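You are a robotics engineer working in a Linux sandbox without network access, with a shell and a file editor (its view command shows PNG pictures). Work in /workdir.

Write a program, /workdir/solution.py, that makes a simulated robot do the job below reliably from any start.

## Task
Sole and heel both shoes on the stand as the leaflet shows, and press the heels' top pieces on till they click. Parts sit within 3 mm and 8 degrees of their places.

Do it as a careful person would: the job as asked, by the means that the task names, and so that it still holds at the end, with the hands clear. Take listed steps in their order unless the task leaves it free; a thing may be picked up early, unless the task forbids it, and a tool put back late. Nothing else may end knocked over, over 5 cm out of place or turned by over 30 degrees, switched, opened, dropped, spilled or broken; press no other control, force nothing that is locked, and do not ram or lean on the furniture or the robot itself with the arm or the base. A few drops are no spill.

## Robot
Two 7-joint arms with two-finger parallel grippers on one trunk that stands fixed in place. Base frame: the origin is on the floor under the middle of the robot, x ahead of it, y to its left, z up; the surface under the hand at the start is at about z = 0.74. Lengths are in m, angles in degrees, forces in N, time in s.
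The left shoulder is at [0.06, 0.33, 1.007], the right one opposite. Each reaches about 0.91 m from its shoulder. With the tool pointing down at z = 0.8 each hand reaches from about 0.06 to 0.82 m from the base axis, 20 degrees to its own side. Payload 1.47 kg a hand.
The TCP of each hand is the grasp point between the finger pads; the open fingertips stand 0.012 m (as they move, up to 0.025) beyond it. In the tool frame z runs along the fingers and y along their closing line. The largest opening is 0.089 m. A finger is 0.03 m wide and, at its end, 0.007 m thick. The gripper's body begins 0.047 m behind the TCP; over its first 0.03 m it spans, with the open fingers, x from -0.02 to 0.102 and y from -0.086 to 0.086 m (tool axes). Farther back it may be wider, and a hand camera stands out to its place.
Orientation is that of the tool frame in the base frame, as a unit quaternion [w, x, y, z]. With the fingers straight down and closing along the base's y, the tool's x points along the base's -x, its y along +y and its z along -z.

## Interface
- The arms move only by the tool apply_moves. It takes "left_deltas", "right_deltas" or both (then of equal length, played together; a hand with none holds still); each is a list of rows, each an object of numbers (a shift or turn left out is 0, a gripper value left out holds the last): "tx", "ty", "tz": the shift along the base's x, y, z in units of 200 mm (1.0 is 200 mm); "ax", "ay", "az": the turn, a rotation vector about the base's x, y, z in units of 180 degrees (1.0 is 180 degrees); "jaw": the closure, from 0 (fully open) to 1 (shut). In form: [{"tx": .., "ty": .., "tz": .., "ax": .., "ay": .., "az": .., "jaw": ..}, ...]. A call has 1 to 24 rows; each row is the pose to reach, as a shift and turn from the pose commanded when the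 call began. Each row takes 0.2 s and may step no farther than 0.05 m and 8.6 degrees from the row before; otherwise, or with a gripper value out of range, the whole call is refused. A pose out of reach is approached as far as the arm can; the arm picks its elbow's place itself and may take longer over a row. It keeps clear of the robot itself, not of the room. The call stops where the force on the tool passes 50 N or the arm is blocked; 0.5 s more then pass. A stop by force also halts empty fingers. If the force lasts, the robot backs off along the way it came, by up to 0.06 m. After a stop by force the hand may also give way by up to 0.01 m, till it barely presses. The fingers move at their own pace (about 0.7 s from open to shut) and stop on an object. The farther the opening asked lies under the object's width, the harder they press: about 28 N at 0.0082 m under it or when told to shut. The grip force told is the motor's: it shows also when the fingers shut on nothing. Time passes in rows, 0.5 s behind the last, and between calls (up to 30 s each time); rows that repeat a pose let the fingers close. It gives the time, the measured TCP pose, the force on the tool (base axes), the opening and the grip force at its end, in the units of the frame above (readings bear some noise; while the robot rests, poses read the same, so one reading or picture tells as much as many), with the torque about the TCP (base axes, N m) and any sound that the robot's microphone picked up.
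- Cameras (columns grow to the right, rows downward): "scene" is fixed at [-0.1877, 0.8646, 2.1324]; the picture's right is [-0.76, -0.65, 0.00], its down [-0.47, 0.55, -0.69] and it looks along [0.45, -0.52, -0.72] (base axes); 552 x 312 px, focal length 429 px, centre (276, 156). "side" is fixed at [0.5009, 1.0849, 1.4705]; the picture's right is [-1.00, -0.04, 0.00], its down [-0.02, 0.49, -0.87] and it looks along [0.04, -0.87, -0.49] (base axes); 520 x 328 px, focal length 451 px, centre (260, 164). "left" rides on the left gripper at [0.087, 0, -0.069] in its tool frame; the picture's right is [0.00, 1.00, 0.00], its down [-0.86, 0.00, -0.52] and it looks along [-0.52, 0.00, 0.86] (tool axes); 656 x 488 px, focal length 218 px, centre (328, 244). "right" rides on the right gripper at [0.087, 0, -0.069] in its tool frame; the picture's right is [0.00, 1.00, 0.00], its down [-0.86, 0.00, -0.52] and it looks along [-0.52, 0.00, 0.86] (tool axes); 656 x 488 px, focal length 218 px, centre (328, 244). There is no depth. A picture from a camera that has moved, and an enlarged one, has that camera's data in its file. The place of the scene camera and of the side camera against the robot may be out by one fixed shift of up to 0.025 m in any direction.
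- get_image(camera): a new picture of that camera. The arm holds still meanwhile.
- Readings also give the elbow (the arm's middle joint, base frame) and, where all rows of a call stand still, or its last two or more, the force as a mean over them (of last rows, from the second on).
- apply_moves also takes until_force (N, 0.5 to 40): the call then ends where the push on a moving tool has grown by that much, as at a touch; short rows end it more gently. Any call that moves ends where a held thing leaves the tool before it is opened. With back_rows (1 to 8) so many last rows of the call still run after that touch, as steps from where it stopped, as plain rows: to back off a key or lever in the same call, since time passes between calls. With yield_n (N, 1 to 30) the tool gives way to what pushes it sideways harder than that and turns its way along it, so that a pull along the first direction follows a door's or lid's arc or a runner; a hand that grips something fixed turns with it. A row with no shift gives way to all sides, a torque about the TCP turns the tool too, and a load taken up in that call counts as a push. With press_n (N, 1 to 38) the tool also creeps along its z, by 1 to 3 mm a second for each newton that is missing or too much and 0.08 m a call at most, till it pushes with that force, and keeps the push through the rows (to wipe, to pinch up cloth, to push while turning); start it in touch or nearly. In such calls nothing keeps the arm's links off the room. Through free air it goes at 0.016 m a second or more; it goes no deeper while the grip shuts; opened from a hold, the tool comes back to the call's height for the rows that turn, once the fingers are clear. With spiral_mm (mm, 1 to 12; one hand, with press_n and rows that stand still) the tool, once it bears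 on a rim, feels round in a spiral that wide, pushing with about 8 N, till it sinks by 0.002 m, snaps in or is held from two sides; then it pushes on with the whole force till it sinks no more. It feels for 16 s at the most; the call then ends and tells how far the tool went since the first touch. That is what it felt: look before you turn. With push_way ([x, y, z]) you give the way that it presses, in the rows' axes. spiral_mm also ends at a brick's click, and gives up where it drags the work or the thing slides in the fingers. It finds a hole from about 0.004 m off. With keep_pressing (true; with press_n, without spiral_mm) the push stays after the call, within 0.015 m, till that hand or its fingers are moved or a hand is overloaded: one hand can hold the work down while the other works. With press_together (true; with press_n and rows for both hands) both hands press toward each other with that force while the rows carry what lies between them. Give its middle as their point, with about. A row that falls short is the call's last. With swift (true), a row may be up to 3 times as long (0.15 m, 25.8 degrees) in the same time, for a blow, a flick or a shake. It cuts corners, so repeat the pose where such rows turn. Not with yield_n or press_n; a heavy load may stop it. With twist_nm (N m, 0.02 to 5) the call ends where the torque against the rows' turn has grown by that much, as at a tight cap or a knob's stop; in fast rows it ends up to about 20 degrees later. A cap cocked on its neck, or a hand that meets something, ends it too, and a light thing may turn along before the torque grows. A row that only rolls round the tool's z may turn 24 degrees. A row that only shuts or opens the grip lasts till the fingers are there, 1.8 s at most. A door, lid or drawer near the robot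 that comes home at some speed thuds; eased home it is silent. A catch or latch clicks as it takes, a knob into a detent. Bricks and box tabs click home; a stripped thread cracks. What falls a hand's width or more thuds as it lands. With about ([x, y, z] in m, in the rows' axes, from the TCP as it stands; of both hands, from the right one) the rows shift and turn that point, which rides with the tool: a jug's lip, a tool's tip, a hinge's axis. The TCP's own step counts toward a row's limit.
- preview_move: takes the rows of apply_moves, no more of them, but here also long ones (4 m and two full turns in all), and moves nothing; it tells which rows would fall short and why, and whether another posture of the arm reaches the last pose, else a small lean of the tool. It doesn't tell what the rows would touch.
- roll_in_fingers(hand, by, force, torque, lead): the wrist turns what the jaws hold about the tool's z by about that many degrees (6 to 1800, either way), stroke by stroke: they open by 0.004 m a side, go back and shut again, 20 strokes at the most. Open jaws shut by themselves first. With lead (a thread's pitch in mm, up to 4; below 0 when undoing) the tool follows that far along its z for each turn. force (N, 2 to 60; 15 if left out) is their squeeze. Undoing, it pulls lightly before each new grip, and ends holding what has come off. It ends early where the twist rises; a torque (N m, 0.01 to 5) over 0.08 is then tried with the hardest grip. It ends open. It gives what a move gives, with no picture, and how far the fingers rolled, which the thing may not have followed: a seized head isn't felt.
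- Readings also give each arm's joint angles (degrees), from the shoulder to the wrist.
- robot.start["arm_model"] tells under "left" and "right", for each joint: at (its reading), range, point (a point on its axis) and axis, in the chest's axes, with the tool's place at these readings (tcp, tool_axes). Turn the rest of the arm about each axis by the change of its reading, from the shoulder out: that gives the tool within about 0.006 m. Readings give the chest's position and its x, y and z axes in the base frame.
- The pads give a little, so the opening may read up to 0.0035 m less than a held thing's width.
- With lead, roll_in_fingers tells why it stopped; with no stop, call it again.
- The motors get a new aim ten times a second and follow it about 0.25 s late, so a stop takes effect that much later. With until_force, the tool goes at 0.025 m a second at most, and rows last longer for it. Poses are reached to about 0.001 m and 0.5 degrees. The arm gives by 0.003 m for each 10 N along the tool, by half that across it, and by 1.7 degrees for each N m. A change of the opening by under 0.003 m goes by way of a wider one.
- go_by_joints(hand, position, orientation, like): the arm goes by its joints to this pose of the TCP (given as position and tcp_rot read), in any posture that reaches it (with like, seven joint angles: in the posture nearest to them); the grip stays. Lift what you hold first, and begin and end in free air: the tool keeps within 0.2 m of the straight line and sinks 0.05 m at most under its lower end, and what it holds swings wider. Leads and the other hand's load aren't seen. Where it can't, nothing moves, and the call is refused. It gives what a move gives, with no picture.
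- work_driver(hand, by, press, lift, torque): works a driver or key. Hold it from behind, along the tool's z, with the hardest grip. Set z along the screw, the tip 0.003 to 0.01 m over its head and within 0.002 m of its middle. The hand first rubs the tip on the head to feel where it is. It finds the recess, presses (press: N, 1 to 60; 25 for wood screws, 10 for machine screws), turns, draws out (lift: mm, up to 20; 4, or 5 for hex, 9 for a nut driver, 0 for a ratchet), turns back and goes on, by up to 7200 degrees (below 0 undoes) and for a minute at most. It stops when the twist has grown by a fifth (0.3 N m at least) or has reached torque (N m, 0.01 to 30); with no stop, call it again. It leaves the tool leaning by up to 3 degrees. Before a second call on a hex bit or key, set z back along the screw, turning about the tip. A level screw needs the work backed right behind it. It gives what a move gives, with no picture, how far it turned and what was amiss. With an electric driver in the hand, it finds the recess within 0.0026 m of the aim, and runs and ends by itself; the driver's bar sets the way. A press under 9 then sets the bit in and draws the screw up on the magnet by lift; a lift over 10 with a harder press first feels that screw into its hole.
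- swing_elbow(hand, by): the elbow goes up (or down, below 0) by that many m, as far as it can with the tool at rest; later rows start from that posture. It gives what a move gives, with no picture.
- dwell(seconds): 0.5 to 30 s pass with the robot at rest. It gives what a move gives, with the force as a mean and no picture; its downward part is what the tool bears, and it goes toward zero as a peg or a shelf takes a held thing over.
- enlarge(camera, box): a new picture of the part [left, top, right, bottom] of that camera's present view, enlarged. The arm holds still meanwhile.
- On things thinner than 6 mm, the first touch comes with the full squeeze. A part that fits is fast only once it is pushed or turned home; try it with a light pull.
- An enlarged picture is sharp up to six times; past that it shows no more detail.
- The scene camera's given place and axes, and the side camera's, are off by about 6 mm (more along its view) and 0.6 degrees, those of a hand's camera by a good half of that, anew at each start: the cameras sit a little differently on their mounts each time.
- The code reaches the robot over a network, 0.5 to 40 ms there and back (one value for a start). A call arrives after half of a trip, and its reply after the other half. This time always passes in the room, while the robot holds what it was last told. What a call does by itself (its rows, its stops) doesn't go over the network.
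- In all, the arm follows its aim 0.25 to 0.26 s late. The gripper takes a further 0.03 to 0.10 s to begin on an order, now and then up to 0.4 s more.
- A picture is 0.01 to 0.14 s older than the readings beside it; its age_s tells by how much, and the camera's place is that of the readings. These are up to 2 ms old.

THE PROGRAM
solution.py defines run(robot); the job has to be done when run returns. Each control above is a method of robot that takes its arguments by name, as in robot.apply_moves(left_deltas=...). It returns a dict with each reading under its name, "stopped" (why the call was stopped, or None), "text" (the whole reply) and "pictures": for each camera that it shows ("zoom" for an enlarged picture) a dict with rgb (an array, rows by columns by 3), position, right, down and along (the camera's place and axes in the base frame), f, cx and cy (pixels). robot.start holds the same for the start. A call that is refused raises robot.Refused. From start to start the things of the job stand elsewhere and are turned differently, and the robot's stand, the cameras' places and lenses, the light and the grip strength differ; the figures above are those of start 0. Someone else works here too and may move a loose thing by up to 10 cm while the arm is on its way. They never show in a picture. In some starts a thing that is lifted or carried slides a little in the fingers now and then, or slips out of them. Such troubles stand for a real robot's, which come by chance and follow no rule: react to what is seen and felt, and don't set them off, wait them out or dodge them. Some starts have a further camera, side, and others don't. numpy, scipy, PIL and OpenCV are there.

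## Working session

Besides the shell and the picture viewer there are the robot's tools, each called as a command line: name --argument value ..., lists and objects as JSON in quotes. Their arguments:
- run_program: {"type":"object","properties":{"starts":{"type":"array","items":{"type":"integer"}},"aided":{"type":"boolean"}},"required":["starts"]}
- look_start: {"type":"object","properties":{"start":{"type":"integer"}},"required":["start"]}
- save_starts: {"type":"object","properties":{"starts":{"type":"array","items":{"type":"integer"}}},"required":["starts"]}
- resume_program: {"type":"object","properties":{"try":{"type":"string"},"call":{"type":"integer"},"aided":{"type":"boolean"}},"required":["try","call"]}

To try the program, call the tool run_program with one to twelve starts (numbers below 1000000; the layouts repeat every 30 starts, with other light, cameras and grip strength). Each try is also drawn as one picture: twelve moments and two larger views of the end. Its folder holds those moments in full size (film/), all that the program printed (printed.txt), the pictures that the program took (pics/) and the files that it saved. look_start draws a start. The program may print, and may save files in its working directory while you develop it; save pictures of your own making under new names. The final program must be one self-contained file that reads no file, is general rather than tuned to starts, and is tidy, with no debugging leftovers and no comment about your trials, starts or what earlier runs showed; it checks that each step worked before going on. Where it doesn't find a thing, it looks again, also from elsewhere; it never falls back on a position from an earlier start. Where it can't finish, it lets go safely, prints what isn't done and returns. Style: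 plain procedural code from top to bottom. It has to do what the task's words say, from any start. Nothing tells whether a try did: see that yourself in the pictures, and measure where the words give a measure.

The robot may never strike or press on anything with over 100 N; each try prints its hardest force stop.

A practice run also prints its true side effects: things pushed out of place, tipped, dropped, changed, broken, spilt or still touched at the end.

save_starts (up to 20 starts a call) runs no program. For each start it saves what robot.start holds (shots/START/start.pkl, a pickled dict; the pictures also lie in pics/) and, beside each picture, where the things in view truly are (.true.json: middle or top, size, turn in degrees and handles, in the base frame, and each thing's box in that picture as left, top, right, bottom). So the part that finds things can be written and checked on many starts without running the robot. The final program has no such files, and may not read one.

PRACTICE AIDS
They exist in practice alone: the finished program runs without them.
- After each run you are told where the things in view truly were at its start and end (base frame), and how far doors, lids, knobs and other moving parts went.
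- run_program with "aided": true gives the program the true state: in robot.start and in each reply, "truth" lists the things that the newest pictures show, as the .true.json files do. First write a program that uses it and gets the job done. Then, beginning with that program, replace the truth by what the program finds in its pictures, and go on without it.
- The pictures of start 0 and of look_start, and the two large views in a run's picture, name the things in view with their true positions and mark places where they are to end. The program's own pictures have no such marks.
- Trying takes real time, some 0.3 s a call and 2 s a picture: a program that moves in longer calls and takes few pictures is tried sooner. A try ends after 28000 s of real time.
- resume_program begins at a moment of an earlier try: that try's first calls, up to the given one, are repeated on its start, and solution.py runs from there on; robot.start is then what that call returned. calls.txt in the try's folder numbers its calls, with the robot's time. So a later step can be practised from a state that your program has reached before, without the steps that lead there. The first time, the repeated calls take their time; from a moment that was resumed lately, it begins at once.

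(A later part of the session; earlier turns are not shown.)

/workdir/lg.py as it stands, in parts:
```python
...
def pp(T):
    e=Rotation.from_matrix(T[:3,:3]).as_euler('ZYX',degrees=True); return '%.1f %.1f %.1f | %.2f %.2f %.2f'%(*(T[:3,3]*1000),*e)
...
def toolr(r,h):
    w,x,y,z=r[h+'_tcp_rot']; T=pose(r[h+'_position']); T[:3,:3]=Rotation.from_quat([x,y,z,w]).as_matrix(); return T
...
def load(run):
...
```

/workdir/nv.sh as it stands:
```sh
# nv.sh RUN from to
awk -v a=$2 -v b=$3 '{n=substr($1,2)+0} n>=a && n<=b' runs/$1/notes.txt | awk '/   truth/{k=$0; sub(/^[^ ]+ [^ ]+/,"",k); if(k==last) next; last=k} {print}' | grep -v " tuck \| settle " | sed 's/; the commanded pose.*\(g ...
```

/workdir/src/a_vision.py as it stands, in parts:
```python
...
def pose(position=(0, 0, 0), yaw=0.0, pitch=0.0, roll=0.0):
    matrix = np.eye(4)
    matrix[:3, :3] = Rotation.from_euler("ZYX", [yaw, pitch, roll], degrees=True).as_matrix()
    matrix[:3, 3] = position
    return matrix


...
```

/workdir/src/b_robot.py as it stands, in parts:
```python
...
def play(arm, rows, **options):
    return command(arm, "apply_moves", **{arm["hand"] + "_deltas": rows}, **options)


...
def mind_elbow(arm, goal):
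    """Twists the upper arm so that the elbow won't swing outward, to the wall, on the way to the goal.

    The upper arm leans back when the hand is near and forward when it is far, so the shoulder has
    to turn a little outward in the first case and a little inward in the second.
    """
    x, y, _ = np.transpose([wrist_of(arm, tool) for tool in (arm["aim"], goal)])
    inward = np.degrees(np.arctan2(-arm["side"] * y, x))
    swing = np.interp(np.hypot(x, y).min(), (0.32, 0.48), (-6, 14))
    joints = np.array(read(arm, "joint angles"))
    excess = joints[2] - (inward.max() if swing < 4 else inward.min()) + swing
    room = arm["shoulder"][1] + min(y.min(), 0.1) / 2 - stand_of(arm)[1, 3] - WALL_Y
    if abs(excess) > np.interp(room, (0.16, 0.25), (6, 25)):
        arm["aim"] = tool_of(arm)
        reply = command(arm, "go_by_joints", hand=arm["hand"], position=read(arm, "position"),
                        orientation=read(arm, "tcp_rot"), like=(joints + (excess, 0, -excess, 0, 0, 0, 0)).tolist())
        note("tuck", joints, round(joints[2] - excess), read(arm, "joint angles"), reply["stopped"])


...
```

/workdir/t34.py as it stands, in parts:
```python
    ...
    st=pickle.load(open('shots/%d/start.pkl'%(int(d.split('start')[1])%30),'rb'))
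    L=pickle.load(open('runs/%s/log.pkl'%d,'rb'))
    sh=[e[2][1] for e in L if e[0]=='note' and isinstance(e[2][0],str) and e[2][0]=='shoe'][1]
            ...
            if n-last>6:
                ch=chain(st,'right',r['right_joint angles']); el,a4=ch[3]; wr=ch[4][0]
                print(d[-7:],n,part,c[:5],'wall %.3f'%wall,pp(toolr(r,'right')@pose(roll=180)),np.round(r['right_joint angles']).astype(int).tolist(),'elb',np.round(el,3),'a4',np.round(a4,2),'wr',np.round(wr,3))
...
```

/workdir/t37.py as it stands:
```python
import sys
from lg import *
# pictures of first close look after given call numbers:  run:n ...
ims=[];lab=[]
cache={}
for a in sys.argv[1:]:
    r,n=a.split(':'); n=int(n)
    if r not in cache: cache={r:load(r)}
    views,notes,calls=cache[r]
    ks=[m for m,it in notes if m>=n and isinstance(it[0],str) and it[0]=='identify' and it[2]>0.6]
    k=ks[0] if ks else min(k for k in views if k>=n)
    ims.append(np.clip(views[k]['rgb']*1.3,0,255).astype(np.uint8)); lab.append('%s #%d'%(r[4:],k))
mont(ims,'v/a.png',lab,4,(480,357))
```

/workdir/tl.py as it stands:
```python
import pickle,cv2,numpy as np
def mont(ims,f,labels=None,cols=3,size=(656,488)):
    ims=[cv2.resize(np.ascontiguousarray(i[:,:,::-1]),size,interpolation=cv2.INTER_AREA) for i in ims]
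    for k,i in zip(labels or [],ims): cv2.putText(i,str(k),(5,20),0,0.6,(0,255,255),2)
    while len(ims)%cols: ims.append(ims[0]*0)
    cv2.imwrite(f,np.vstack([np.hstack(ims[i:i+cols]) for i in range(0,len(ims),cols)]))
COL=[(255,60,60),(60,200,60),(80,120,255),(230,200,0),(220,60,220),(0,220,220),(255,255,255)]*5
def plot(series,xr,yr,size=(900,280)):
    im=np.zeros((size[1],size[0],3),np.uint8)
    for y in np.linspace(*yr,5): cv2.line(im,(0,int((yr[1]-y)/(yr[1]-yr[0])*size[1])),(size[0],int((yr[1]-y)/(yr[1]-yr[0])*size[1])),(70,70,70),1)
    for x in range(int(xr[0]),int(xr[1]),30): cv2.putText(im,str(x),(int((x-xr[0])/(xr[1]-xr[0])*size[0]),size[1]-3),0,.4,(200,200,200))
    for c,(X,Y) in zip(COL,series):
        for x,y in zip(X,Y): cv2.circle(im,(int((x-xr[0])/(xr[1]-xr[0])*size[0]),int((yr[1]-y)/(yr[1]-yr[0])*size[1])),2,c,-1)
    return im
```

```bash
cd /workdir; grep -H "s over " runs/0[12]*/notes.txt | sed 's/runs.//; s/.notes.txt//' | cut -c1-230 | tail -50
```

```text
020_start2:#79 150s over None [400.3 55.3 787.5 | -88.9 -76.1 179.2] [3.1, 28.6, 6.1, 140.3, 95.4, 71.8, -168.6] [0.2448, 0.314, 1.2409] [-0.8, -0.3, 1.3]
020_start2:#127 295s over None [400.4 54.9 788.7 | -89.2 -75.9 179.4] [-12.6, 30.2, 21.9, 140.2, 91.7, 64.4, -168.6] [0.2494, 0.3541, 1.2346] [-0.4, -0.7, -0.8]
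020_start2:#233 539s over None [400.6 -24.0 788.5 | 90.5 -76.1 179.5] [3.1, 29.5, 11.4, 138.7, 98.9, 68.3, -168.6] [0.2469, -0.3097, 1.2385] [0.4, -1.0, 0.2]
020_start9:#89 182s over None [350.8 56.1 787.7 | -88.9 -76.2 179.2] [33.3, 26.5, -21.8, 149.1, 102.8, 84.1, -171.6] [0.2154, 0.2531, 1.2485] [0.0, -0.3, -0.1]
020_start9:#132 307s over None [350.2 55.2 788.0 | -90.5 -76.1 -179.6] [17.5, 24.7, -6.5, 148.9, 100.1, 77.5, -172.9] [0.2204, 0.2855, 1.2522] [0.0, -1.3, -0.6]
020_start9:#280 595s over None [349.4 55.4 787.5 | -89.1 -75.9 179.0] [10.0, 24.5, 0.7, 148.8, 98.8, 74.5, -173.0] [0.2274, 0.2993, 1.2532] [-0.4, -1.2, 1.0]
020_start9:#430 960s over None [350.1 -25.4 787.5 | 90.2 -75.8 179.7] [15.4, 25.0, 1.2, 147.5, 104.5, 73.3, -172.7] [0.2266, -0.2801, 1.2505] [-0.8, -0.5, -0.3]
021_start0:#615 1012s over None [299.6 -46.0 788.0 | -90.3 -75.7 -179.8] [30.3, 23.7, 3.2, 150.0, 121.8, 71.2, -175.2] [0.2034, 0.2456, 1.2501] [-0.7, 0.4, -0.1]
021_start0:#652 1083s over None [299.1 -45.1 788.1 | -90.4 -76.2 -179.5] [29.9, 24.0, 3.4, 150.2, 121.9, 71.9, -175.8] [0.2018, 0.2435, 1.2501] [0.1, -1.1, -0.1]
021_start11:#168 296s over None [300.2 -24.7 787.9 | 90.6 -75.8 179.2] [55.0, 25.5, -32.7, 156.6, 114.3, 87.4, -173.1] [0.1813, -0.2083, 1.2518] [0.0, 0.4, 0.7]
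021_start11:#198 352s over stopped in row 12 (right hand): the arm was blocked (forearm on something outside); the commanded pose is now the measured one [299.3 -23.7 804.8 | 89.1 -75.7 -179.1] [9.8, 52.4, 2.4, 147.9, -73.8, -78.8
021_start14:#131 230s over None [299.4 5.0 788.5 | -90.2 -76.0 -179.7] [33.7, 22.2, -9.2, 154.8, 114.3, 77.8, -175.5] [0.1974, 0.2467, 1.2592] [0.7, 0.2, -0.3]
021_start14:#169 329s over None [300.6 5.0 787.8 | -89.9 -76.1 -179.9] [42.9, 23.3, -17.9, 154.8, 115.6, 81.1, -174.2] [0.191, 0.2315, 1.2588] [0.0, 0.8, 0.3]
021_start15:#667 1086s over None [349.4 55.4 788.5 | -89.6 -75.9 179.5] [-2.7, 24.9, 13.1, 148.7, 96.7, 69.5, -173.4] [0.2297, 0.3279, 1.2507] [0.6, 0.2, -0.5]
021_start15:#711 1182s over None [350.0 55.2 788.4 | -88.6 -75.9 178.6] [4.9, 24.4, 5.7, 148.8, 98.2, 72.4, -173.0] [0.2298, 0.3081, 1.2515] [-0.1, -0.1, -1.2]
021_start15:#784 1316s over None [349.2 -24.9 788.0 | 89.5 -75.9 -179.5] [34.0, 25.8, -16.6, 148.2, 107.6, 80.5, -170.9] [0.2146, -0.2435, 1.2485] [0.4, 0.0, -0.4]
021_start15:#871 1517s over None [349.4 -26.0 788.1 | 90.9 -76.1 179.1] [45.6, 28.1, -27.9, 148.5, 109.7, 86.0, -169.9] [0.2036, -0.2182, 1.2438] [0.7, 0.0, -0.4]
025_start11:#1326 2076s over None [350.2 -5.1 788.7 | 90.0 -76.0 180.0] [30.3, 25.7, -9.6, 146.7, 109.8, 77.1, -170.8] [0.2151, -0.2498, 1.2493] [0.7, -1.3, -0.1]
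025_start16:#841 1295s over None [399.9 -5.1 787.9 | 89.0 -75.8 -179.1] [5.6, 29.8, 12.2, 138.0, 102.0, 66.8, -168.2] [0.2481, -0.3003, 1.2365] [-0.7, 0.1, 0.0]
025_start29:#601 884s over None [350.7 -64.2 788.2 | -89.2 -76.2 179.4] [18.3, 28.9, 13.3, 140.3, 117.0, 65.0, -172.4] [0.2326, 0.259, 1.238] [0.1, 0.3, 0.3]
025_start29:#673 1019s over None [349.6 -64.9 787.7 | -89.5 -76.1 179.6] [19.2, 28.8, 12.6, 140.4, 117.2, 65.3, -172.4] [0.2337, 0.2582, 1.2373] [-0.8, -0.5, -0.2]
026_start29:#830 1369s over None [349.9 -104.3 788.2 | 90.5 -76.0 179.5] [-2.5, 24.1, 3.3, 149.7, 88.9, 74.7, -173.7] [0.2262, -0.3359, 1.2531] [-0.2, -0.8, -0.6]
```

```bash
cd /workdir; cat > t38.py <<'E'
import pickle,sys,numpy as np
from lg import *
# calls with a nearly straight or flipped wrist
for d in sys.argv[1:]:
    L=pickle.load(open('runs/%s/log.pkl'%d,'rb')); part=''; seg=None
    for e in L:
        if e[0]=='note' and isinstance(e[2][0],str) and e[2][0]=='=====': part=e[2][2]
        if e[0]=='call' and e[3] in('apply_moves','go_by_joints'):
            _,n,h,c,a,r=e; q=np.array(r[h+'_joint angles'])
            if q[5]<12:
                if seg is None or seg['h']!=h: seg={'h':h,'n':n,'min':99,'W':0}
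                seg['W']+='leant' in r['text']
                if q[5]<seg['min']: seg.update(min=q[5],q=q,T=toolr(r,h)@pose(roll=180),el=r[h+'_elbow'])
            elif seg and seg['h']==h:
                print(d[4:],h[0],seg['n'],n,part[:7],' '.join('%.0f'%float(x) for x in pp(seg['T']).replace('|','').split()),np.round(seg['q']).astype(int).tolist(),'%.2f'%seg['el'][1],'W'*seg['W'],'->',np.round(q).astype(int).tolist()); seg=None
E
python3 t38.py $(cd runs; ls -d 024_* 026_*) | cut -c1-170
```

```text
start17 r 150 154 cork fi 611 -411 779 -11 -20 0 [5, 26, -11, 126, 18, 9, -11] -0.33  -> [13, 12, -20, 131, 9, 18, -4]
start18 l 113 119 cork fi 580 385 778 18 -20 0 [-5, 21, -3, 133, -24, 7, 34] 0.34  -> [-8, 6, 3, 138, -16, 17, 27]
start18 r 149 153 cork fi 618 -444 779 -18 -20 -0 [4, 28, -13, 124, 14, 10, -2] -0.33  -> [11, 14, -21, 128, 6, 19, 4]
start19 r 141 147 cork fi 579 -456 779 -15 -20 0 [-12, 22, -2, 132, 0, 6, 2] -0.36  -> [-11, 7, -2, 136, -1, 17, 3]
start20 l 119 125 cork fi 590 422 780 22 -20 -0 [3, 23, -12, 131, -1, 7, 16] 0.33  -> [8, 8, -17, 135, -7, 18, 20]
start20 r 149 155 cork fi 549 -375 780 -10 -20 -0 [-5, 17, -3, 141, -16, 3, 19] -0.34  -> [-8, 0, 3, 145, -8, 15, 13]
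start21 r 142 148 cork fi 558 -368 779 -14 -20 -0 [-5, 18, -2, 138, -26, 5, 33] -0.34  -> [-10, 2, 6, 143, -14, 16, 23]
start23 r 144 150 cork fi 525 -411 779 -10 -20 -0 [-10, 14, 0, 145, 1, 0, -1] -0.35  -> [-10, -3, 0, 149, 0, 14, -1]
start23 l 173 182 outsole 646 149 779 -2 -28 -0 [24, 33, -9, 117, -31, 4, 46] 0.26  -> [19, 5, 1, 119, -17, 30, 30]
start24 r 140 144 cork fi 588 -428 780 -4 -20 -0 [2, 23, -10, 129, 31, 9, -32] -0.33  -> [11, 8, -21, 135, 16, 18, -20]
start25 r 143 149 cork fi 531 -386 780 -22 -20 0 [-10, 15, -1, 141, -40, 6, 51] -0.35  -> [-15, -2, 9, 147, -18, 17, 33]
start26 l 114 116 cork fi 639 366 779 4 -20 0 [7, 28, -9, 121, 14, 11, -10] 0.31  -> [8, 27, -10, 121, 14, 12, -9]
start26 r 143 149 cork fi 571 -435 780 -18 -20 -0 [-10, 20, -3, 134, -14, 6, 19] -0.36  -> [-14, 6, 2, 138, -8, 17, 14]
start27 l 112 118 cork fi 578 414 779 6 -20 0 [-11, 21, 2, 134, 3, 5, -5] 0.36  -> [-11, 6, 2, 138, 3, 16, -5]
start27 r 143 149 cork fi 541 -393 780 -20 -20 -0 [-7, 16, -4, 140, -33, 4, 41] -0.35  -> [-12, 0, 6, 146, -17, 16, 28]
start28 l 114 116 cork fi 638 332 778 11 -20 0 [11, 28, -10, 122, 1, 11, 12] 0.30  -> [11, 27, -11, 122, 1, 12, 13]
start28 r 139 145 cork fi 590 -423 779 -5 -20 -0 [-12, 23, 2, 131, 7, 6, -12] -0.36  -> [-11, 8, 1, 135, 6, 17, -10]
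start0 l 573 575 cork fi 629 321 779 14 -20 0 [14, 27, -12, 124, -3, 11, 21] 0.30  -> [15, 25, -13, 124, -4, 12, 22]
start0 l 656 660 cork fi 606 326 778 10 -20 0 [10, 24, -9, 129, -4, 8, 16] 0.31  -> [14, 10, -12, 133, -7, 18, 19]
start0 r 803 809 cork fi 351 -103 765 0 -20 -0 [-61, -16, 107, 162, -5, 0, 54] -0.22  -> [1, -25, 51, 164, 11, 20, 42]
start0 r 824 830 cork fi 551 -487 779 -9 -20 0 [-2, 21, -12, 133, 40, 8, -42] -0.34  -> [8, 5, -26, 139, 18, 17, -25]
start11 l 168 177 shank 445 120 770 -34 -38 0 [159, -32, -128, 158, 22, -41, -39] 0.36  -> [19, -37, 12, 163, 32, 18, -31]
start11 l 178 184 shank 558 301 976 -15 -45 -0 [33, -14, -24, 147, 48, 0, -55] 0.36  -> [61, -7, -60, 113, -8, 50, 4]
start11 r 240 253 shank 604 -420 810 -21 -34 -0 [18, 25, -36, 128, -74, -10, 86] -0.31 WWWWWW -> [-1, -7, -8, 136, -24, 19, 32]
start11 r 280 297 shank 616 -429 795 -21 -34 0 [5, 28, -24, 120, -93, -7, 103] -0.34 W -> [-8, -6, -1, 136, -22, 18, 32]
start11 l 543 549 cork fi 575 426 779 23 -20 0 [3, 21, -13, 134, -3, 6, 17] 0.34  -> [8, 6, -18, 138, -9, 17, 21]
start11 l 550 552 cork fi 554 420 914 24 -38 -3 [6, -3, -22, 143, -60, 3, 65] 0.35  -> [12, -13, -24, 143, -40, 14, 46]
start11 l 560 566 cork fi 559 422 779 19 -20 -0 [-3, 19, -8, 138, -8, 4, 17] 0.35  -> [-1, 3, -9, 141, -9, 16, 17]
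start11 l 626 632 cork fi 351 36 764 -1 -20 -0 [-67, -21, 122, 151, 10, 6, 48] 0.19  -> [-17, -21, 74, 153, 9, 22, 49]
start11 l 671 675 cork fi 350 34 765 -1 -20 -0 [-70, -20, 123, 151, -1, 6, 57] 0.20  -> [-11, -17, 67, 153, -1, 22, 57]
start11 r 703 709 cork fi 508 -381 779 -27 -20 -0 [-6, 12, -5, 145, -49, 6, 64] -0.35  -> [-8, -6, 3, 151, -24, 18, 43]
start11 r 723 727 cork fi 561 -256 787 29 -20 0 [3, 18, 6, 135, 30, 10, -49] -0.32  -> [5, 2, 2, 139, 22, 21, -42]
start11 r 743 749 cork fi 482 -364 779 -24 -20 0 [-16, 9, 5, 149, -59, 6, 71] -0.35  -> [-13, -11, 10, 156, -19, 17, 38]
start11 r 750 752 cork fi 481 -378 845 -28 -32 3 [-53, -5, 39, 152, -85, 2, 97] -0.32  -> [-9, -27, 4, 154, -20, 23, 38]
start11 r 760 766 cork fi 485 -376 779 -26 -20 -0 [-10, 9, -2, 148, -55, 6, 69] -0.35  -> [-10, -10, 5, 155, -22, 17, 42]
start11 l 823 834 outsole 524 186 772 -9 -48 8 [-105, -45, 132, 152, 4, -42, 38] 0.12  -> [0, -62, 60, 168, 39, 20, 20]
start13 l 314 320 cork fi 570 436 779 7 -20 -0 [-9, 20, -1, 134, 15, 5, -17] 0.35  -> [-4, 5, -7, 139, 8, 16, -11]
start13 l 321 323 cork fi 537 432 963 10 -36 -0 [-6, -13, -6, 148, 2, 10, -5] 0.33  -> [-6, -15, -6, 147, 1, 13, -4]
start13 l 330 336 cork fi 536 432 779 13 -20 -0 [-11, 16, -1, 142, 3, 2, -2] 0.35  -> [-9, 0, -3, 146, 0, 15, 0]
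start13 l 537 541 cork fi 350 34 766 -0 -20 -0 [-65, -22, 121, 151, 9, 6, 50] 0.19  -> [-16, -21, 73, 153, 9, 22, 50]
start13 l 552 558 cork fi 564 353 788 5 -20 0 [-10, 17, 5, 138, -15, 5, 14] 0.35  -> [-15, 1, 12, 142, -4, 17, 5]
start13 r 581 589 cork fi 457 -379 780 -25 -20 0 [-24, 6, 10, 153, -64, 5, 73] -0.36  -> [-14, -16, 10, 161, -15, 17, 34]
start13 r 874 877 cork fi 497 -252 775 -15 -20 0 [-12, 13, 18, 143, -63, 12, 80] -0.34  -> [-14, 11, 20, 144, -58, 12, 76]
start13 r 1062 1071 outsole 503 -129 775 -9 -50 0 [-75, -61, 111, 149, -20, -24, 92] -0.06  -> [-19, -38, 55, 155, -22, 13, 68]
start13 r 1114 1123 outsole 502 -128 775 -9 -50 0 [-75, -61, 110, 149, -21, -24, 93] -0.06  -> [-18, -38, 55, 155, -23, 13, 69]
start13 r 1166 1175 outsole 503 -128 775 -9 -50 0 [-76, -60, 112, 149, -15, -24, 88] -0.06  -> [-20, -40, 57, 156, -17, 12, 65]
start13 r 1184 1194 outsole 477 -122 772 -4 -37 -9 [-77, -41, 118, 147, 2, -4, 57] -0.11  -> [-22, -39, 60, 146, 4, 32, 43]
start13 r 1257 1267 outsole 503 -122 777 -8 -44 1 [-84, -45, 121, 148, 1, -20, 62] -0.10  -> [-22, -39, 58, 154, 6, 15, 43]
start13 r 1306 1315 outsole 486 -158 778 5 -33 -15 [-82, -36, 116, 148, -7, -3, 50] -0.14  -> [-21, -35, 55, 146, -1, 34, 34]
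start14 r 658 664 cork fi 594 -435 779 -11 -20 -0 [2, 24, -10, 129, 21, 8, -16] -0.34  -> [10, 10, -20, 134, 10, 17, -7]
start14 r 674 680 cork fi 570 -422 779 -15 -20 -0 [2, 20, -10, 135, 7, 4, 1] -0.34  -> [9, 5, -18, 140, -3, 16, 9]
start14 r 681 684 cork fi 568 -395 975 -2 -36 -3 [0, -10, -8, 143, -7, 11, 1] -0.34  -> [4, -3, -8, 113, 1, 50, -5]
start14 r 797 803 cork fi 355 -50 765 -0 -20 0 [-66, -21, 120, 153, 11, 6, 47] -0.19  -> [-16, -23, 72, 154, 13, 22, 46]
start14 r 809 811 cork fi 572 -427 850 -1 -35 -0 [3, 11, -7, 134, 88, 2, -89] -0.33  -> [3, -8, -13, 139, 17, 15, -26]
start14 r 822 826 cork fi 576 -426 779 0 -20 -0 [3, 22, -10, 131, 38, 9, -42] -0.33  -> [12, 7, -22, 137, 20, 18, -28]
start16 r 359 360 shank 632 -394 976 -30 -45 29 [19, 3, -21, 127, 94, 8, -74] -0.33  -> [18, 22, -25, 124, 136, 23, -113]
start16 r 362 449 shank 639 -350 976 -7 -10 0 [-15, 67, 81, 31, 106, -96, -157] -0.35 WWW -> [-18, 6, 18, 104, 4, 56, -25]
start16 l 539 543 cork fi 606 410 778 9 -20 0 [6, 25, -12, 127, 21, 9, -15] 0.32  -> [14, 11, -21, 132, 10, 18, -6]
start16 l 600 606 cork fi 400 35 765 -1 -20 0 [-88, -21, 134, 145, -1, 6, 50] 0.19  -> [-31, -8, 78, 147, -18, 22, 62]
start16 l 621 623 cork fi 600 321 788 14 -20 0 [2, 22, -2, 129, -22, 11, 35] 0.33  -> [1, 20, -1, 129, -21, 12, 34]
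start16 l 636 644 cork fi 571 404 778 13 -20 0 [-6, 20, -3, 136, -7, 4, 12] 0.35  -> [-6, 5, -2, 140, -6, 16, 10]
start16 r 669 671 cork fi 589 -368 779 -30 -20 -0 [9, 22, -13, 130, -22, 11, 49] -0.32  -> [8, 20, -12, 130, -22, 13, 48]
start16 r 673 675 cork fi 557 -349 940 -26 -34 8 [8, -8, -12, 145, -34, 10, 50] -0.34  -> [11, -13, -13, 143, -28, 17, 44]
start16 r 1050 1059 outsole 579 -174 781 12 -42 -17 [-97, -56, 110, 135, -45, -24, 83] -0.09  -> [-30, -18, 51, 142, -41, 16, 55]
start16 r 1061 1062 outsole 428 -85 978 6 -44 -0 [-10, -37, 53, 156, 10, 12, 30] -0.26  -> [-4, -53, 68, 150, 15, 31, 52]
start16 r 1063 1067 outsole 324 -4 766 -0 -46 0 [-37, -52, 116, 154, 14, -2, 78] -0.15  -> [-2, -50, 66, 150, 9, 30, 57]
start22 r 697 701 cork fi 565 -378 779 -28 -20 -0 [4, 19, -11, 135, -27, 9, 49] -0.33  -> [4, 4, -7, 139, -22, 20, 44]
start22 r 766 767 cork fi 396 23 845 93 -38 -2 [-39, 29, 78, 144, 21, 8, -80] -0.39 W -> [-73, 12, 116, 128, 6, 44, -51]
start22 r 845 854 cork fi 472 4 765 36 -28 -0 [46, 26, -14, 134, -41, -10, 40] -0.21  -> [12, -12, 27, 138, 10, 25, -5]
start22 r 879 880 cork fi 396 24 845 92 -38 -2 [-38, 29, 78, 144, 20, 8, -79] -0.39 W -> [-73, 13, 117, 128, 5, 43, -50]
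start22 r 889 898 cork fi 468 14 765 39 -26 -0 [35, 26, -2, 132, -49, -5, 43] -0.23  -> [0, -12, 40, 135, 14, 29, -10]
start22 r 921 929 cork fi 400 9 842 90 -37 -1 [-42, 30, 79, 145, 19, 8, -78] -0.39 WWWWW -> [-49, 26, 89, 145, 19, 12, -75]
start22 l 1003 1012 outsole 640 210 778 -25 -28 14 [16, 31, -10, 119, -63, 1, 50] 0.28 WWWWWWW -> [3, 0, 11, 127, -21, 25, 10]
start22 r 1082 1084 outsole 350 34 912 105 -36 -11 [-66, 23, 113, 150, 20, 12, -78] -0.40 W -> [-69, 23, 116, 149, 19, 13, -76]
start29 l 499 505 cork fi 489 312 778 20 -20 0 [-8, 10, 5, 147, -59, 8, 74] 0.34  -> [-7, -10, 11, 155, -21, 18, 44]
start29 l 613 619 cork fi 448 300 772 25 -13 -4 [-14, 5, 15, 155, -28, 8, 52] 0.34  -> [-10, -15, 17, 158, 1, 24, 31]
start29 r 673 681 cork fi 505 -502 778 -10 -20 -0 [-6, 16, -10, 140, 46, 6, -49] -0.35  -> [3, -2, -25, 147, 12, 16, -23]
start29 r 885 891 cork fi 352 -104 765 1 -20 0 [-61, -16, 110, 162, 10, 0, 41] -0.22  -> [-5, -28, 59, 163, 23, 21, 32]
start29 r 928 938 cork fi 351 -104 766 -0 -20 0 [-60, -16, 109, 162, 10, 0, 43] -0.22  -> [-5, -28, 59, 163, 22, 21, 34]
start29 r 1090 1092 outsole 272 -105 763 -0 -12 0 [-17, -13, 77, 168, 16, 9, 44] -0.26  -> [0, -22, 61, 167, 24, 19, 38]
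start29 r 1133 1135 outsole 272 -105 764 -0 -12 0 [-19, -15, 81, 167, 26, 10, 37] -0.26  -> [-3, -24, 65, 166, 32, 21, 32]
start4 l 409 415 cork fi 541 307 778 8 -20 0 [6, 16, -6, 142, -26, 3, 34] 0.32  -> [2, -1, 1, 146, -14, 15, 24]
start4 l 416 418 cork fi 518 304 888 5 -28 -3 [4, -8, -2, 152, -6, 7, 12] 0.33  -> [6, -19, -2, 146, -4, 25, 11]
start4 l 425 431 cork fi 517 300 778 7 -20 -0 [5, 13, -5, 146, -32, 2, 38] 0.33  -> [0, -5, 4, 151, -12, 14, 22]
start4 l 443 447 cork fi 496 311 771 9 -14 -2 [3, 11, -1, 148, -6, 7, 17] 0.32  -> [3, -6, 0, 150, -4, 22, 15]
start4 l 474 476 cork fi 520 265 975 1 -39 -2 [0, -20, 9, 154, -5, 7, 13] 0.32  -> [1, -2, 9, 112, -4, 50, 12]
start4 r 557 563 cork fi 512 -468 779 -11 -20 -0 [0, 15, -11, 142, 42, 4, -41] -0.34  -> [13, -3, -31, 149, 3, 14, -10]
start4 r 574 580 cork fi 478 -468 779 -9 -20 0 [-4, 11, -7, 148, 49, 3, -50] -0.34  -> [1, -9, -21, 155, 2, 14, -13]
start4 r 665 671 cork fi 351 -105 765 0 -20 -0 [-59, -17, 109, 162, 12, 0, 40] -0.22  -> [-4, -29, 59, 163, 24, 22, 32]
start4 r 729 731 cork fi 351 -105 764 -19 -20 0 [-54, -24, 108, 157, 18, 10, 58] -0.19  -> [-47, -24, 100, 157, 17, 13, 58]
start4 r 896 902 outsole 485 -199 767 1 -16 -0 [16, 13, -2, 146, -31, 6, 44] -0.30  -> [12, -4, 6, 150, -14, 19, 30]
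start4 r 923 927 outsole 485 -198 767 0 -16 0 [-4, 14, 16, 144, -46, 10, 55] -0.33  -> [-10, -4, 29, 150, -9, 19, 27]
```

```bash
cd /workdir; for p in shank cork outsole; do python3 t36.py $p $(cd runs; ls -d 026_*) | cut -c1-200; done
```

```text
start0 #64 l  0.725, 0.287, 0.749 -7 0  g0/0z10z9-p g1'/0z11z12-p g0/0z9z9-p g2'/0z3-p g3/2z16z1-p g4/0z16z7-p g1'/0z12z12-p g0/0z7z7-p g2'/0z0(+0)l  
start0 #358 r  0.667, -0.321, 0.749 50 0  g0/0z15z8-p g1'/0z0(+0)l g0/0z0(-0) 
start0 #441 r  0.633, -0.433, 0.749 6 180  g0/0z16z8-p g1'/0z12z5-p g0/0z8z6-p g2'/0z0(+0)l g0/0z0(-0) 
start11 #76 l  0.673, 0.323, 0.749 10 0  g0/0z16z9-p g1/0z0(-0)l g0/0z-1(-0) 
start11 #233 r  0.616, -0.43, 0.749 -21 0  g0/34WWmW g0/34WWWm g0/34z7z7-WpW g1/-6z3(-8)p g2/-20z-1(-1) 
start11 #398 r  0.625, -0.276, 0.749 -13 180  g0/0z11z8-p g1/0z0(+0)l g0/0z-1(-0) 
start13 #101 l  0.63, 0.383, 0.749 9 0  g0/0z16z8-p g1/0z12z5-p g0/0z8z7-p g2/0z0(-0)l g0/0z0(-0) 
start14 #159 r  0.717, -0.448, 0.749 -1 0  g0/2z7z7-p g0/2z7z7-p g1/2z2-p g2/0z0(-0)l g0/0z0(-0) 
start14 #278 r  0.721, -0.417, 0.753 -2 90  t0/0m g0/8m t0/4WWmWWWX FAIL
start16 #142 r  0.687, -0.271, 0.749 3 180  g0/0z16z9-p g1'/0z8z5-p g0/0z9z8-p g2'/0z4z4-p g3/0z8z2(-0)l g0/0z0(-0) 
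start16 #301 r  0.687, -0.382, 0.753 -12 143  t1/-14z16z24-p t2/-18z9z7-p t0/44z14z13-p g0/0z89-pW t3/2z155z125-pW g1/0WWmW g1/0z5-p g2/0z1(-0) 
start22 #66 l  0.748, 0.264, 0.749 -24 180  g0/0z15z14-p g1'/0z11z11-p g0/0z15z15-p g2'/2z0(+0)l g0/0z0(-0) 
start22 #265 r  0.677, -0.398, 0.756 16 15  g0/0z4-p g0/0z3(+0)l g0/0z0(-0) 
start22 #324 r  0.686, -0.281, 0.753 -34 90  t0/28m t0/26m t0/2m t0/2m t0/14m t0/26mX FAIL
start29 #64 l  0.603, 0.311, 0.749 11 0  g0/0z7z8-p g1/0z0(+0)l g0/0m g0/0z1(-0) 
start29 #203 r  0.633, -0.477, 0.749 3 0  g0/0z7z7-p g1/0z0(-0)l g0/0z1(-0) 
start29 #293 r  0.634, -0.457, 0.757 -41 101  t0/22m t0/4m t0/0m t0/10m t0/2mX FAIL
start4 #64 l  0.602, 0.184, 0.749 -10 0  g0/0z16z9-p g1'/0z0(+0)l g0/0z0(-0) 
start4 #126 l  0.659, 0.281, 0.749 -8 0  g0/0z7z7-p g1'/0z0(-0)l g0/0z0(-0) 
start4 #236 r  0.632, -0.479, 0.749 5 0  g0/0z8z7-p g1/0z3-p g0/0z7z8-p g2/0z0(+0)l g0/0z-1(-0) 
[51, 3]
start0 #578 l  0.627, 0.299, 0.755 0 14  t0/0z9z3-p t1/0z0(+1)l g0/20z0(+0) 
start0 #749 r  0.571, -0.476, 0.756 17 15  t0/0z3(-9)p t1/0z7z0(+1)l g0/20z0(+0) 
start11 #569 l  0.604, 0.284, 0.761 9 24  t0/0z16z4(-9)p t1/0z0(+1)l g0/20z0(+0) 
start13 #339 l  0.596, 0.306, 0.758 -11 23  t0/0z20z8-p t1/0z9z9-p t2/0z18z5-p t3/0z19z8-p g0/0z15-p g1/0z8-p g2/0z15-p g3/0z15-p t0/0z11z10-p t1/0z1(+1) 
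start13 #614 r nat None -p g0/20z14z6-p g1/0z6z5-p g2/0z7z7-p g0/20z3(+3)p g3/0z14z7-p g1/0z7z5-p g2/0z6z7-p g0/20z3(+3)p g3/0z14z7-p  FAIL
start14 #387 l  0.669, 0.202, 0.759 20 151  t0/0z8z9-p t1/0z11z1-p t2/0z8z8-p t3/0z1-p g0/0z15-p g1/0z13-p g2/0z17-p g3/0z14-p t0/0z13z11-p t1/0z19z7-p t FAIL
start14 #682 r  0.576, -0.419, 0.758 -18 13  t0/0z14z14-p t1'/0z15z9-p t2/0z4(-9)p t3/0z18z9-p g0/0z5(+0)l g0/20z0(-0) 
start16 #545 l  0.596, 0.391, 0.756 5 13  t0/0z6z3-p t1/0z0(+1)l g0/20z0(+0) 
start16 #674 r  0.581, -0.348, 0.755 -12 13  t0/0z8z13-p t1/0z6z6-p t2/0z12z3(-0) 
start16 #789 r  0.578, -0.353, 0.757 -33 11  t0/0z5-p t1'/0z6z6-p t2/0z0(-0)l g0/20z0(+0) 
start22 #614 l nat None  t0/22mX FAIL
start22 #704 r  0.613, -0.268, 0.763 -27 155  t0/0z15z4-p t1/0z1(+1)lz0(-0)W g0'/0z0(-0) 
start22 #784 r nat None  g0'/0z0(+0)lz0(-0)W g0/28z0(+0)lz0(+0)W g0/26z0(+0)lz0(+0)WWWWWWWWWWXW FAIL
start29 #508 l  0.518, 0.238, 0.766 13 0  g0/20z1-p g1'/0z0(+1)l g0/20z1(-0) 
start29 #685 r  0.526, -0.361, 0.762 7 159  t0/0z6z4-p t1/0z0-p t2/0z13z7-p t3/0z19z8-p g0/0z12-p g1/0z0(+1)lz0(-0)o g0/20z0(+0) 
start4 #475 l  0.546, 0.264, 0.761 -2 27  t0/0z10z6-p t1/0z0(+1)l g0/20z0(+0) 
start4 #582 r  0.496, -0.45, 0.756 -2 14  t0/0z5-p t1/0z7z6-p t2/0z10z1(-0)l g0/20z1(-0) 
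start4 #675 r  0.51, -0.427, 0.757 -6 19  t0/12z0(+4)p t1'/-6z1(+1)l g0/20z0(+0) 
[45, 4]
start13 #1006 l  0.541, -0.001, 0.76 20 174 X FAIL
start13 #1045 r  0.57, -0.146, 0.749 -13 6  g1/50z8-p g3/20z8-p g1/50z8-p g3/20z8-p g1/50z8-p t3/38z1(-1)l g0/0z0(+0) 
start13 #1228 r  0.57, -0.135, 0.754 -12 4  g3/20z0(-7)p g1/44z0(-1)l g0/0z1(+0) 
start14 #861 l  0.681, 0.115, 0.757 6 1 NNNNX FAIL
start22 #958 l  None WWW g0/0WWWWWz1W(+0)WWWW 
start22 #977 l  None WWW g0/0WWWWWz0W(-0)WWWW 
start22 #998 l  None W t0/30WWWWWz0W(-1)WWWWWWWl g0/36WmW g0/36WmWWWWWWWWWW g0/36WWmWWWWWWWWWXW FAIL
start4 #871 r  0.582, -0.198, 0.773 -2 53  g3/16z8-p g3/16z8-pX FAIL
[43, 4]
```

```bash
cd /workdir; python3 t37.py 026_start14:279 026_start22:325 026_start29:294 026_start13:615 026_start14:388 026_start22:615 026_start13:1007 026_start14:862 026_start4:872; sh nv.sh 026_start22 324 350 150;  sh nv.sh 026_start29 293 315 150
```

```text
#324 516s TEXT ['heard: thud']
#324 516s TEST DROP [678 -295.8 956.1 | -15.4 -18.4 3.3]
#326 518s    truth blue shank [0.686, -0.281, 0.753] -34 90 [0.746, 0.761]
#327 518s identify [684.2 -283.7 758.9 | 145.6 0 0] 0.3714 
#330 523s identify [686 -284.7 769.8 | 145.6 -0.4 13.5] 0.3714 
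#333 529s identify [687.8 -278.2 755.9 | 145.7 0 0] 0.4214 
#336 535s identify [683.8 -283.5 762.1 | 145.8 1.2 15.1] 0.3786 
#339 541s identify [688.6 -278.7 756.3 | 145.7 0 0] 0.3929 
#342 547s identify [688.2 -7.6 886 | 21.2 19.1 -10.1] 0.5357 
#343 547s identify [681.4 -18.3 900.3 | 20.9 18.5 -12.5] 0.6214 
#344 547s identify [675.5 -32.7 920 | 22 19.6 -15.6] 0.6286 
#347 557s identify [691.5 -4.1 922.2 | 174 0 0] 0 
#350 560s identify [667 2.8 882.2 | -177.5 0 0] 0.5 
#293 444s TEXT ['heard: thud']
#293 444s TEST DROP [628.4 -443.7 955.9 | -7 -10.4 -1.9]
#295 446s    truth blue shank [0.634, -0.457, 0.757] -41 101 [0.745, 0.77]
#296 446s identify [635.7 -455.6 756.4 | 139.9 0 0] 0.4071 
#299 451s identify [634.7 -456.8 761.5 | 139.4 -5.3 -22.3] 0.6357 
#302 457s identify [632.1 -460.5 751.8 | -34.7 -3.8 -12.7] 0.6183 
#305 463s identify [635.7 -461.7 752.3 | -43.3 12.4 13.2] 0.5857 
#308 469s identify [636.2 -465.2 752.7 | -39.3 3.6 11.1] 0.5214 
#309 469s identify [632.5 -447.8 769.5 | 141.4 -2.4 7.7] 0.5643 
#314 480s identify [643.3 -96.5 905.7 | 177.8 0 0] 0.5643 
#315 480s identify [641.8 -102.2 924.8 | -177.8 -11.6 16] 0.6 
```

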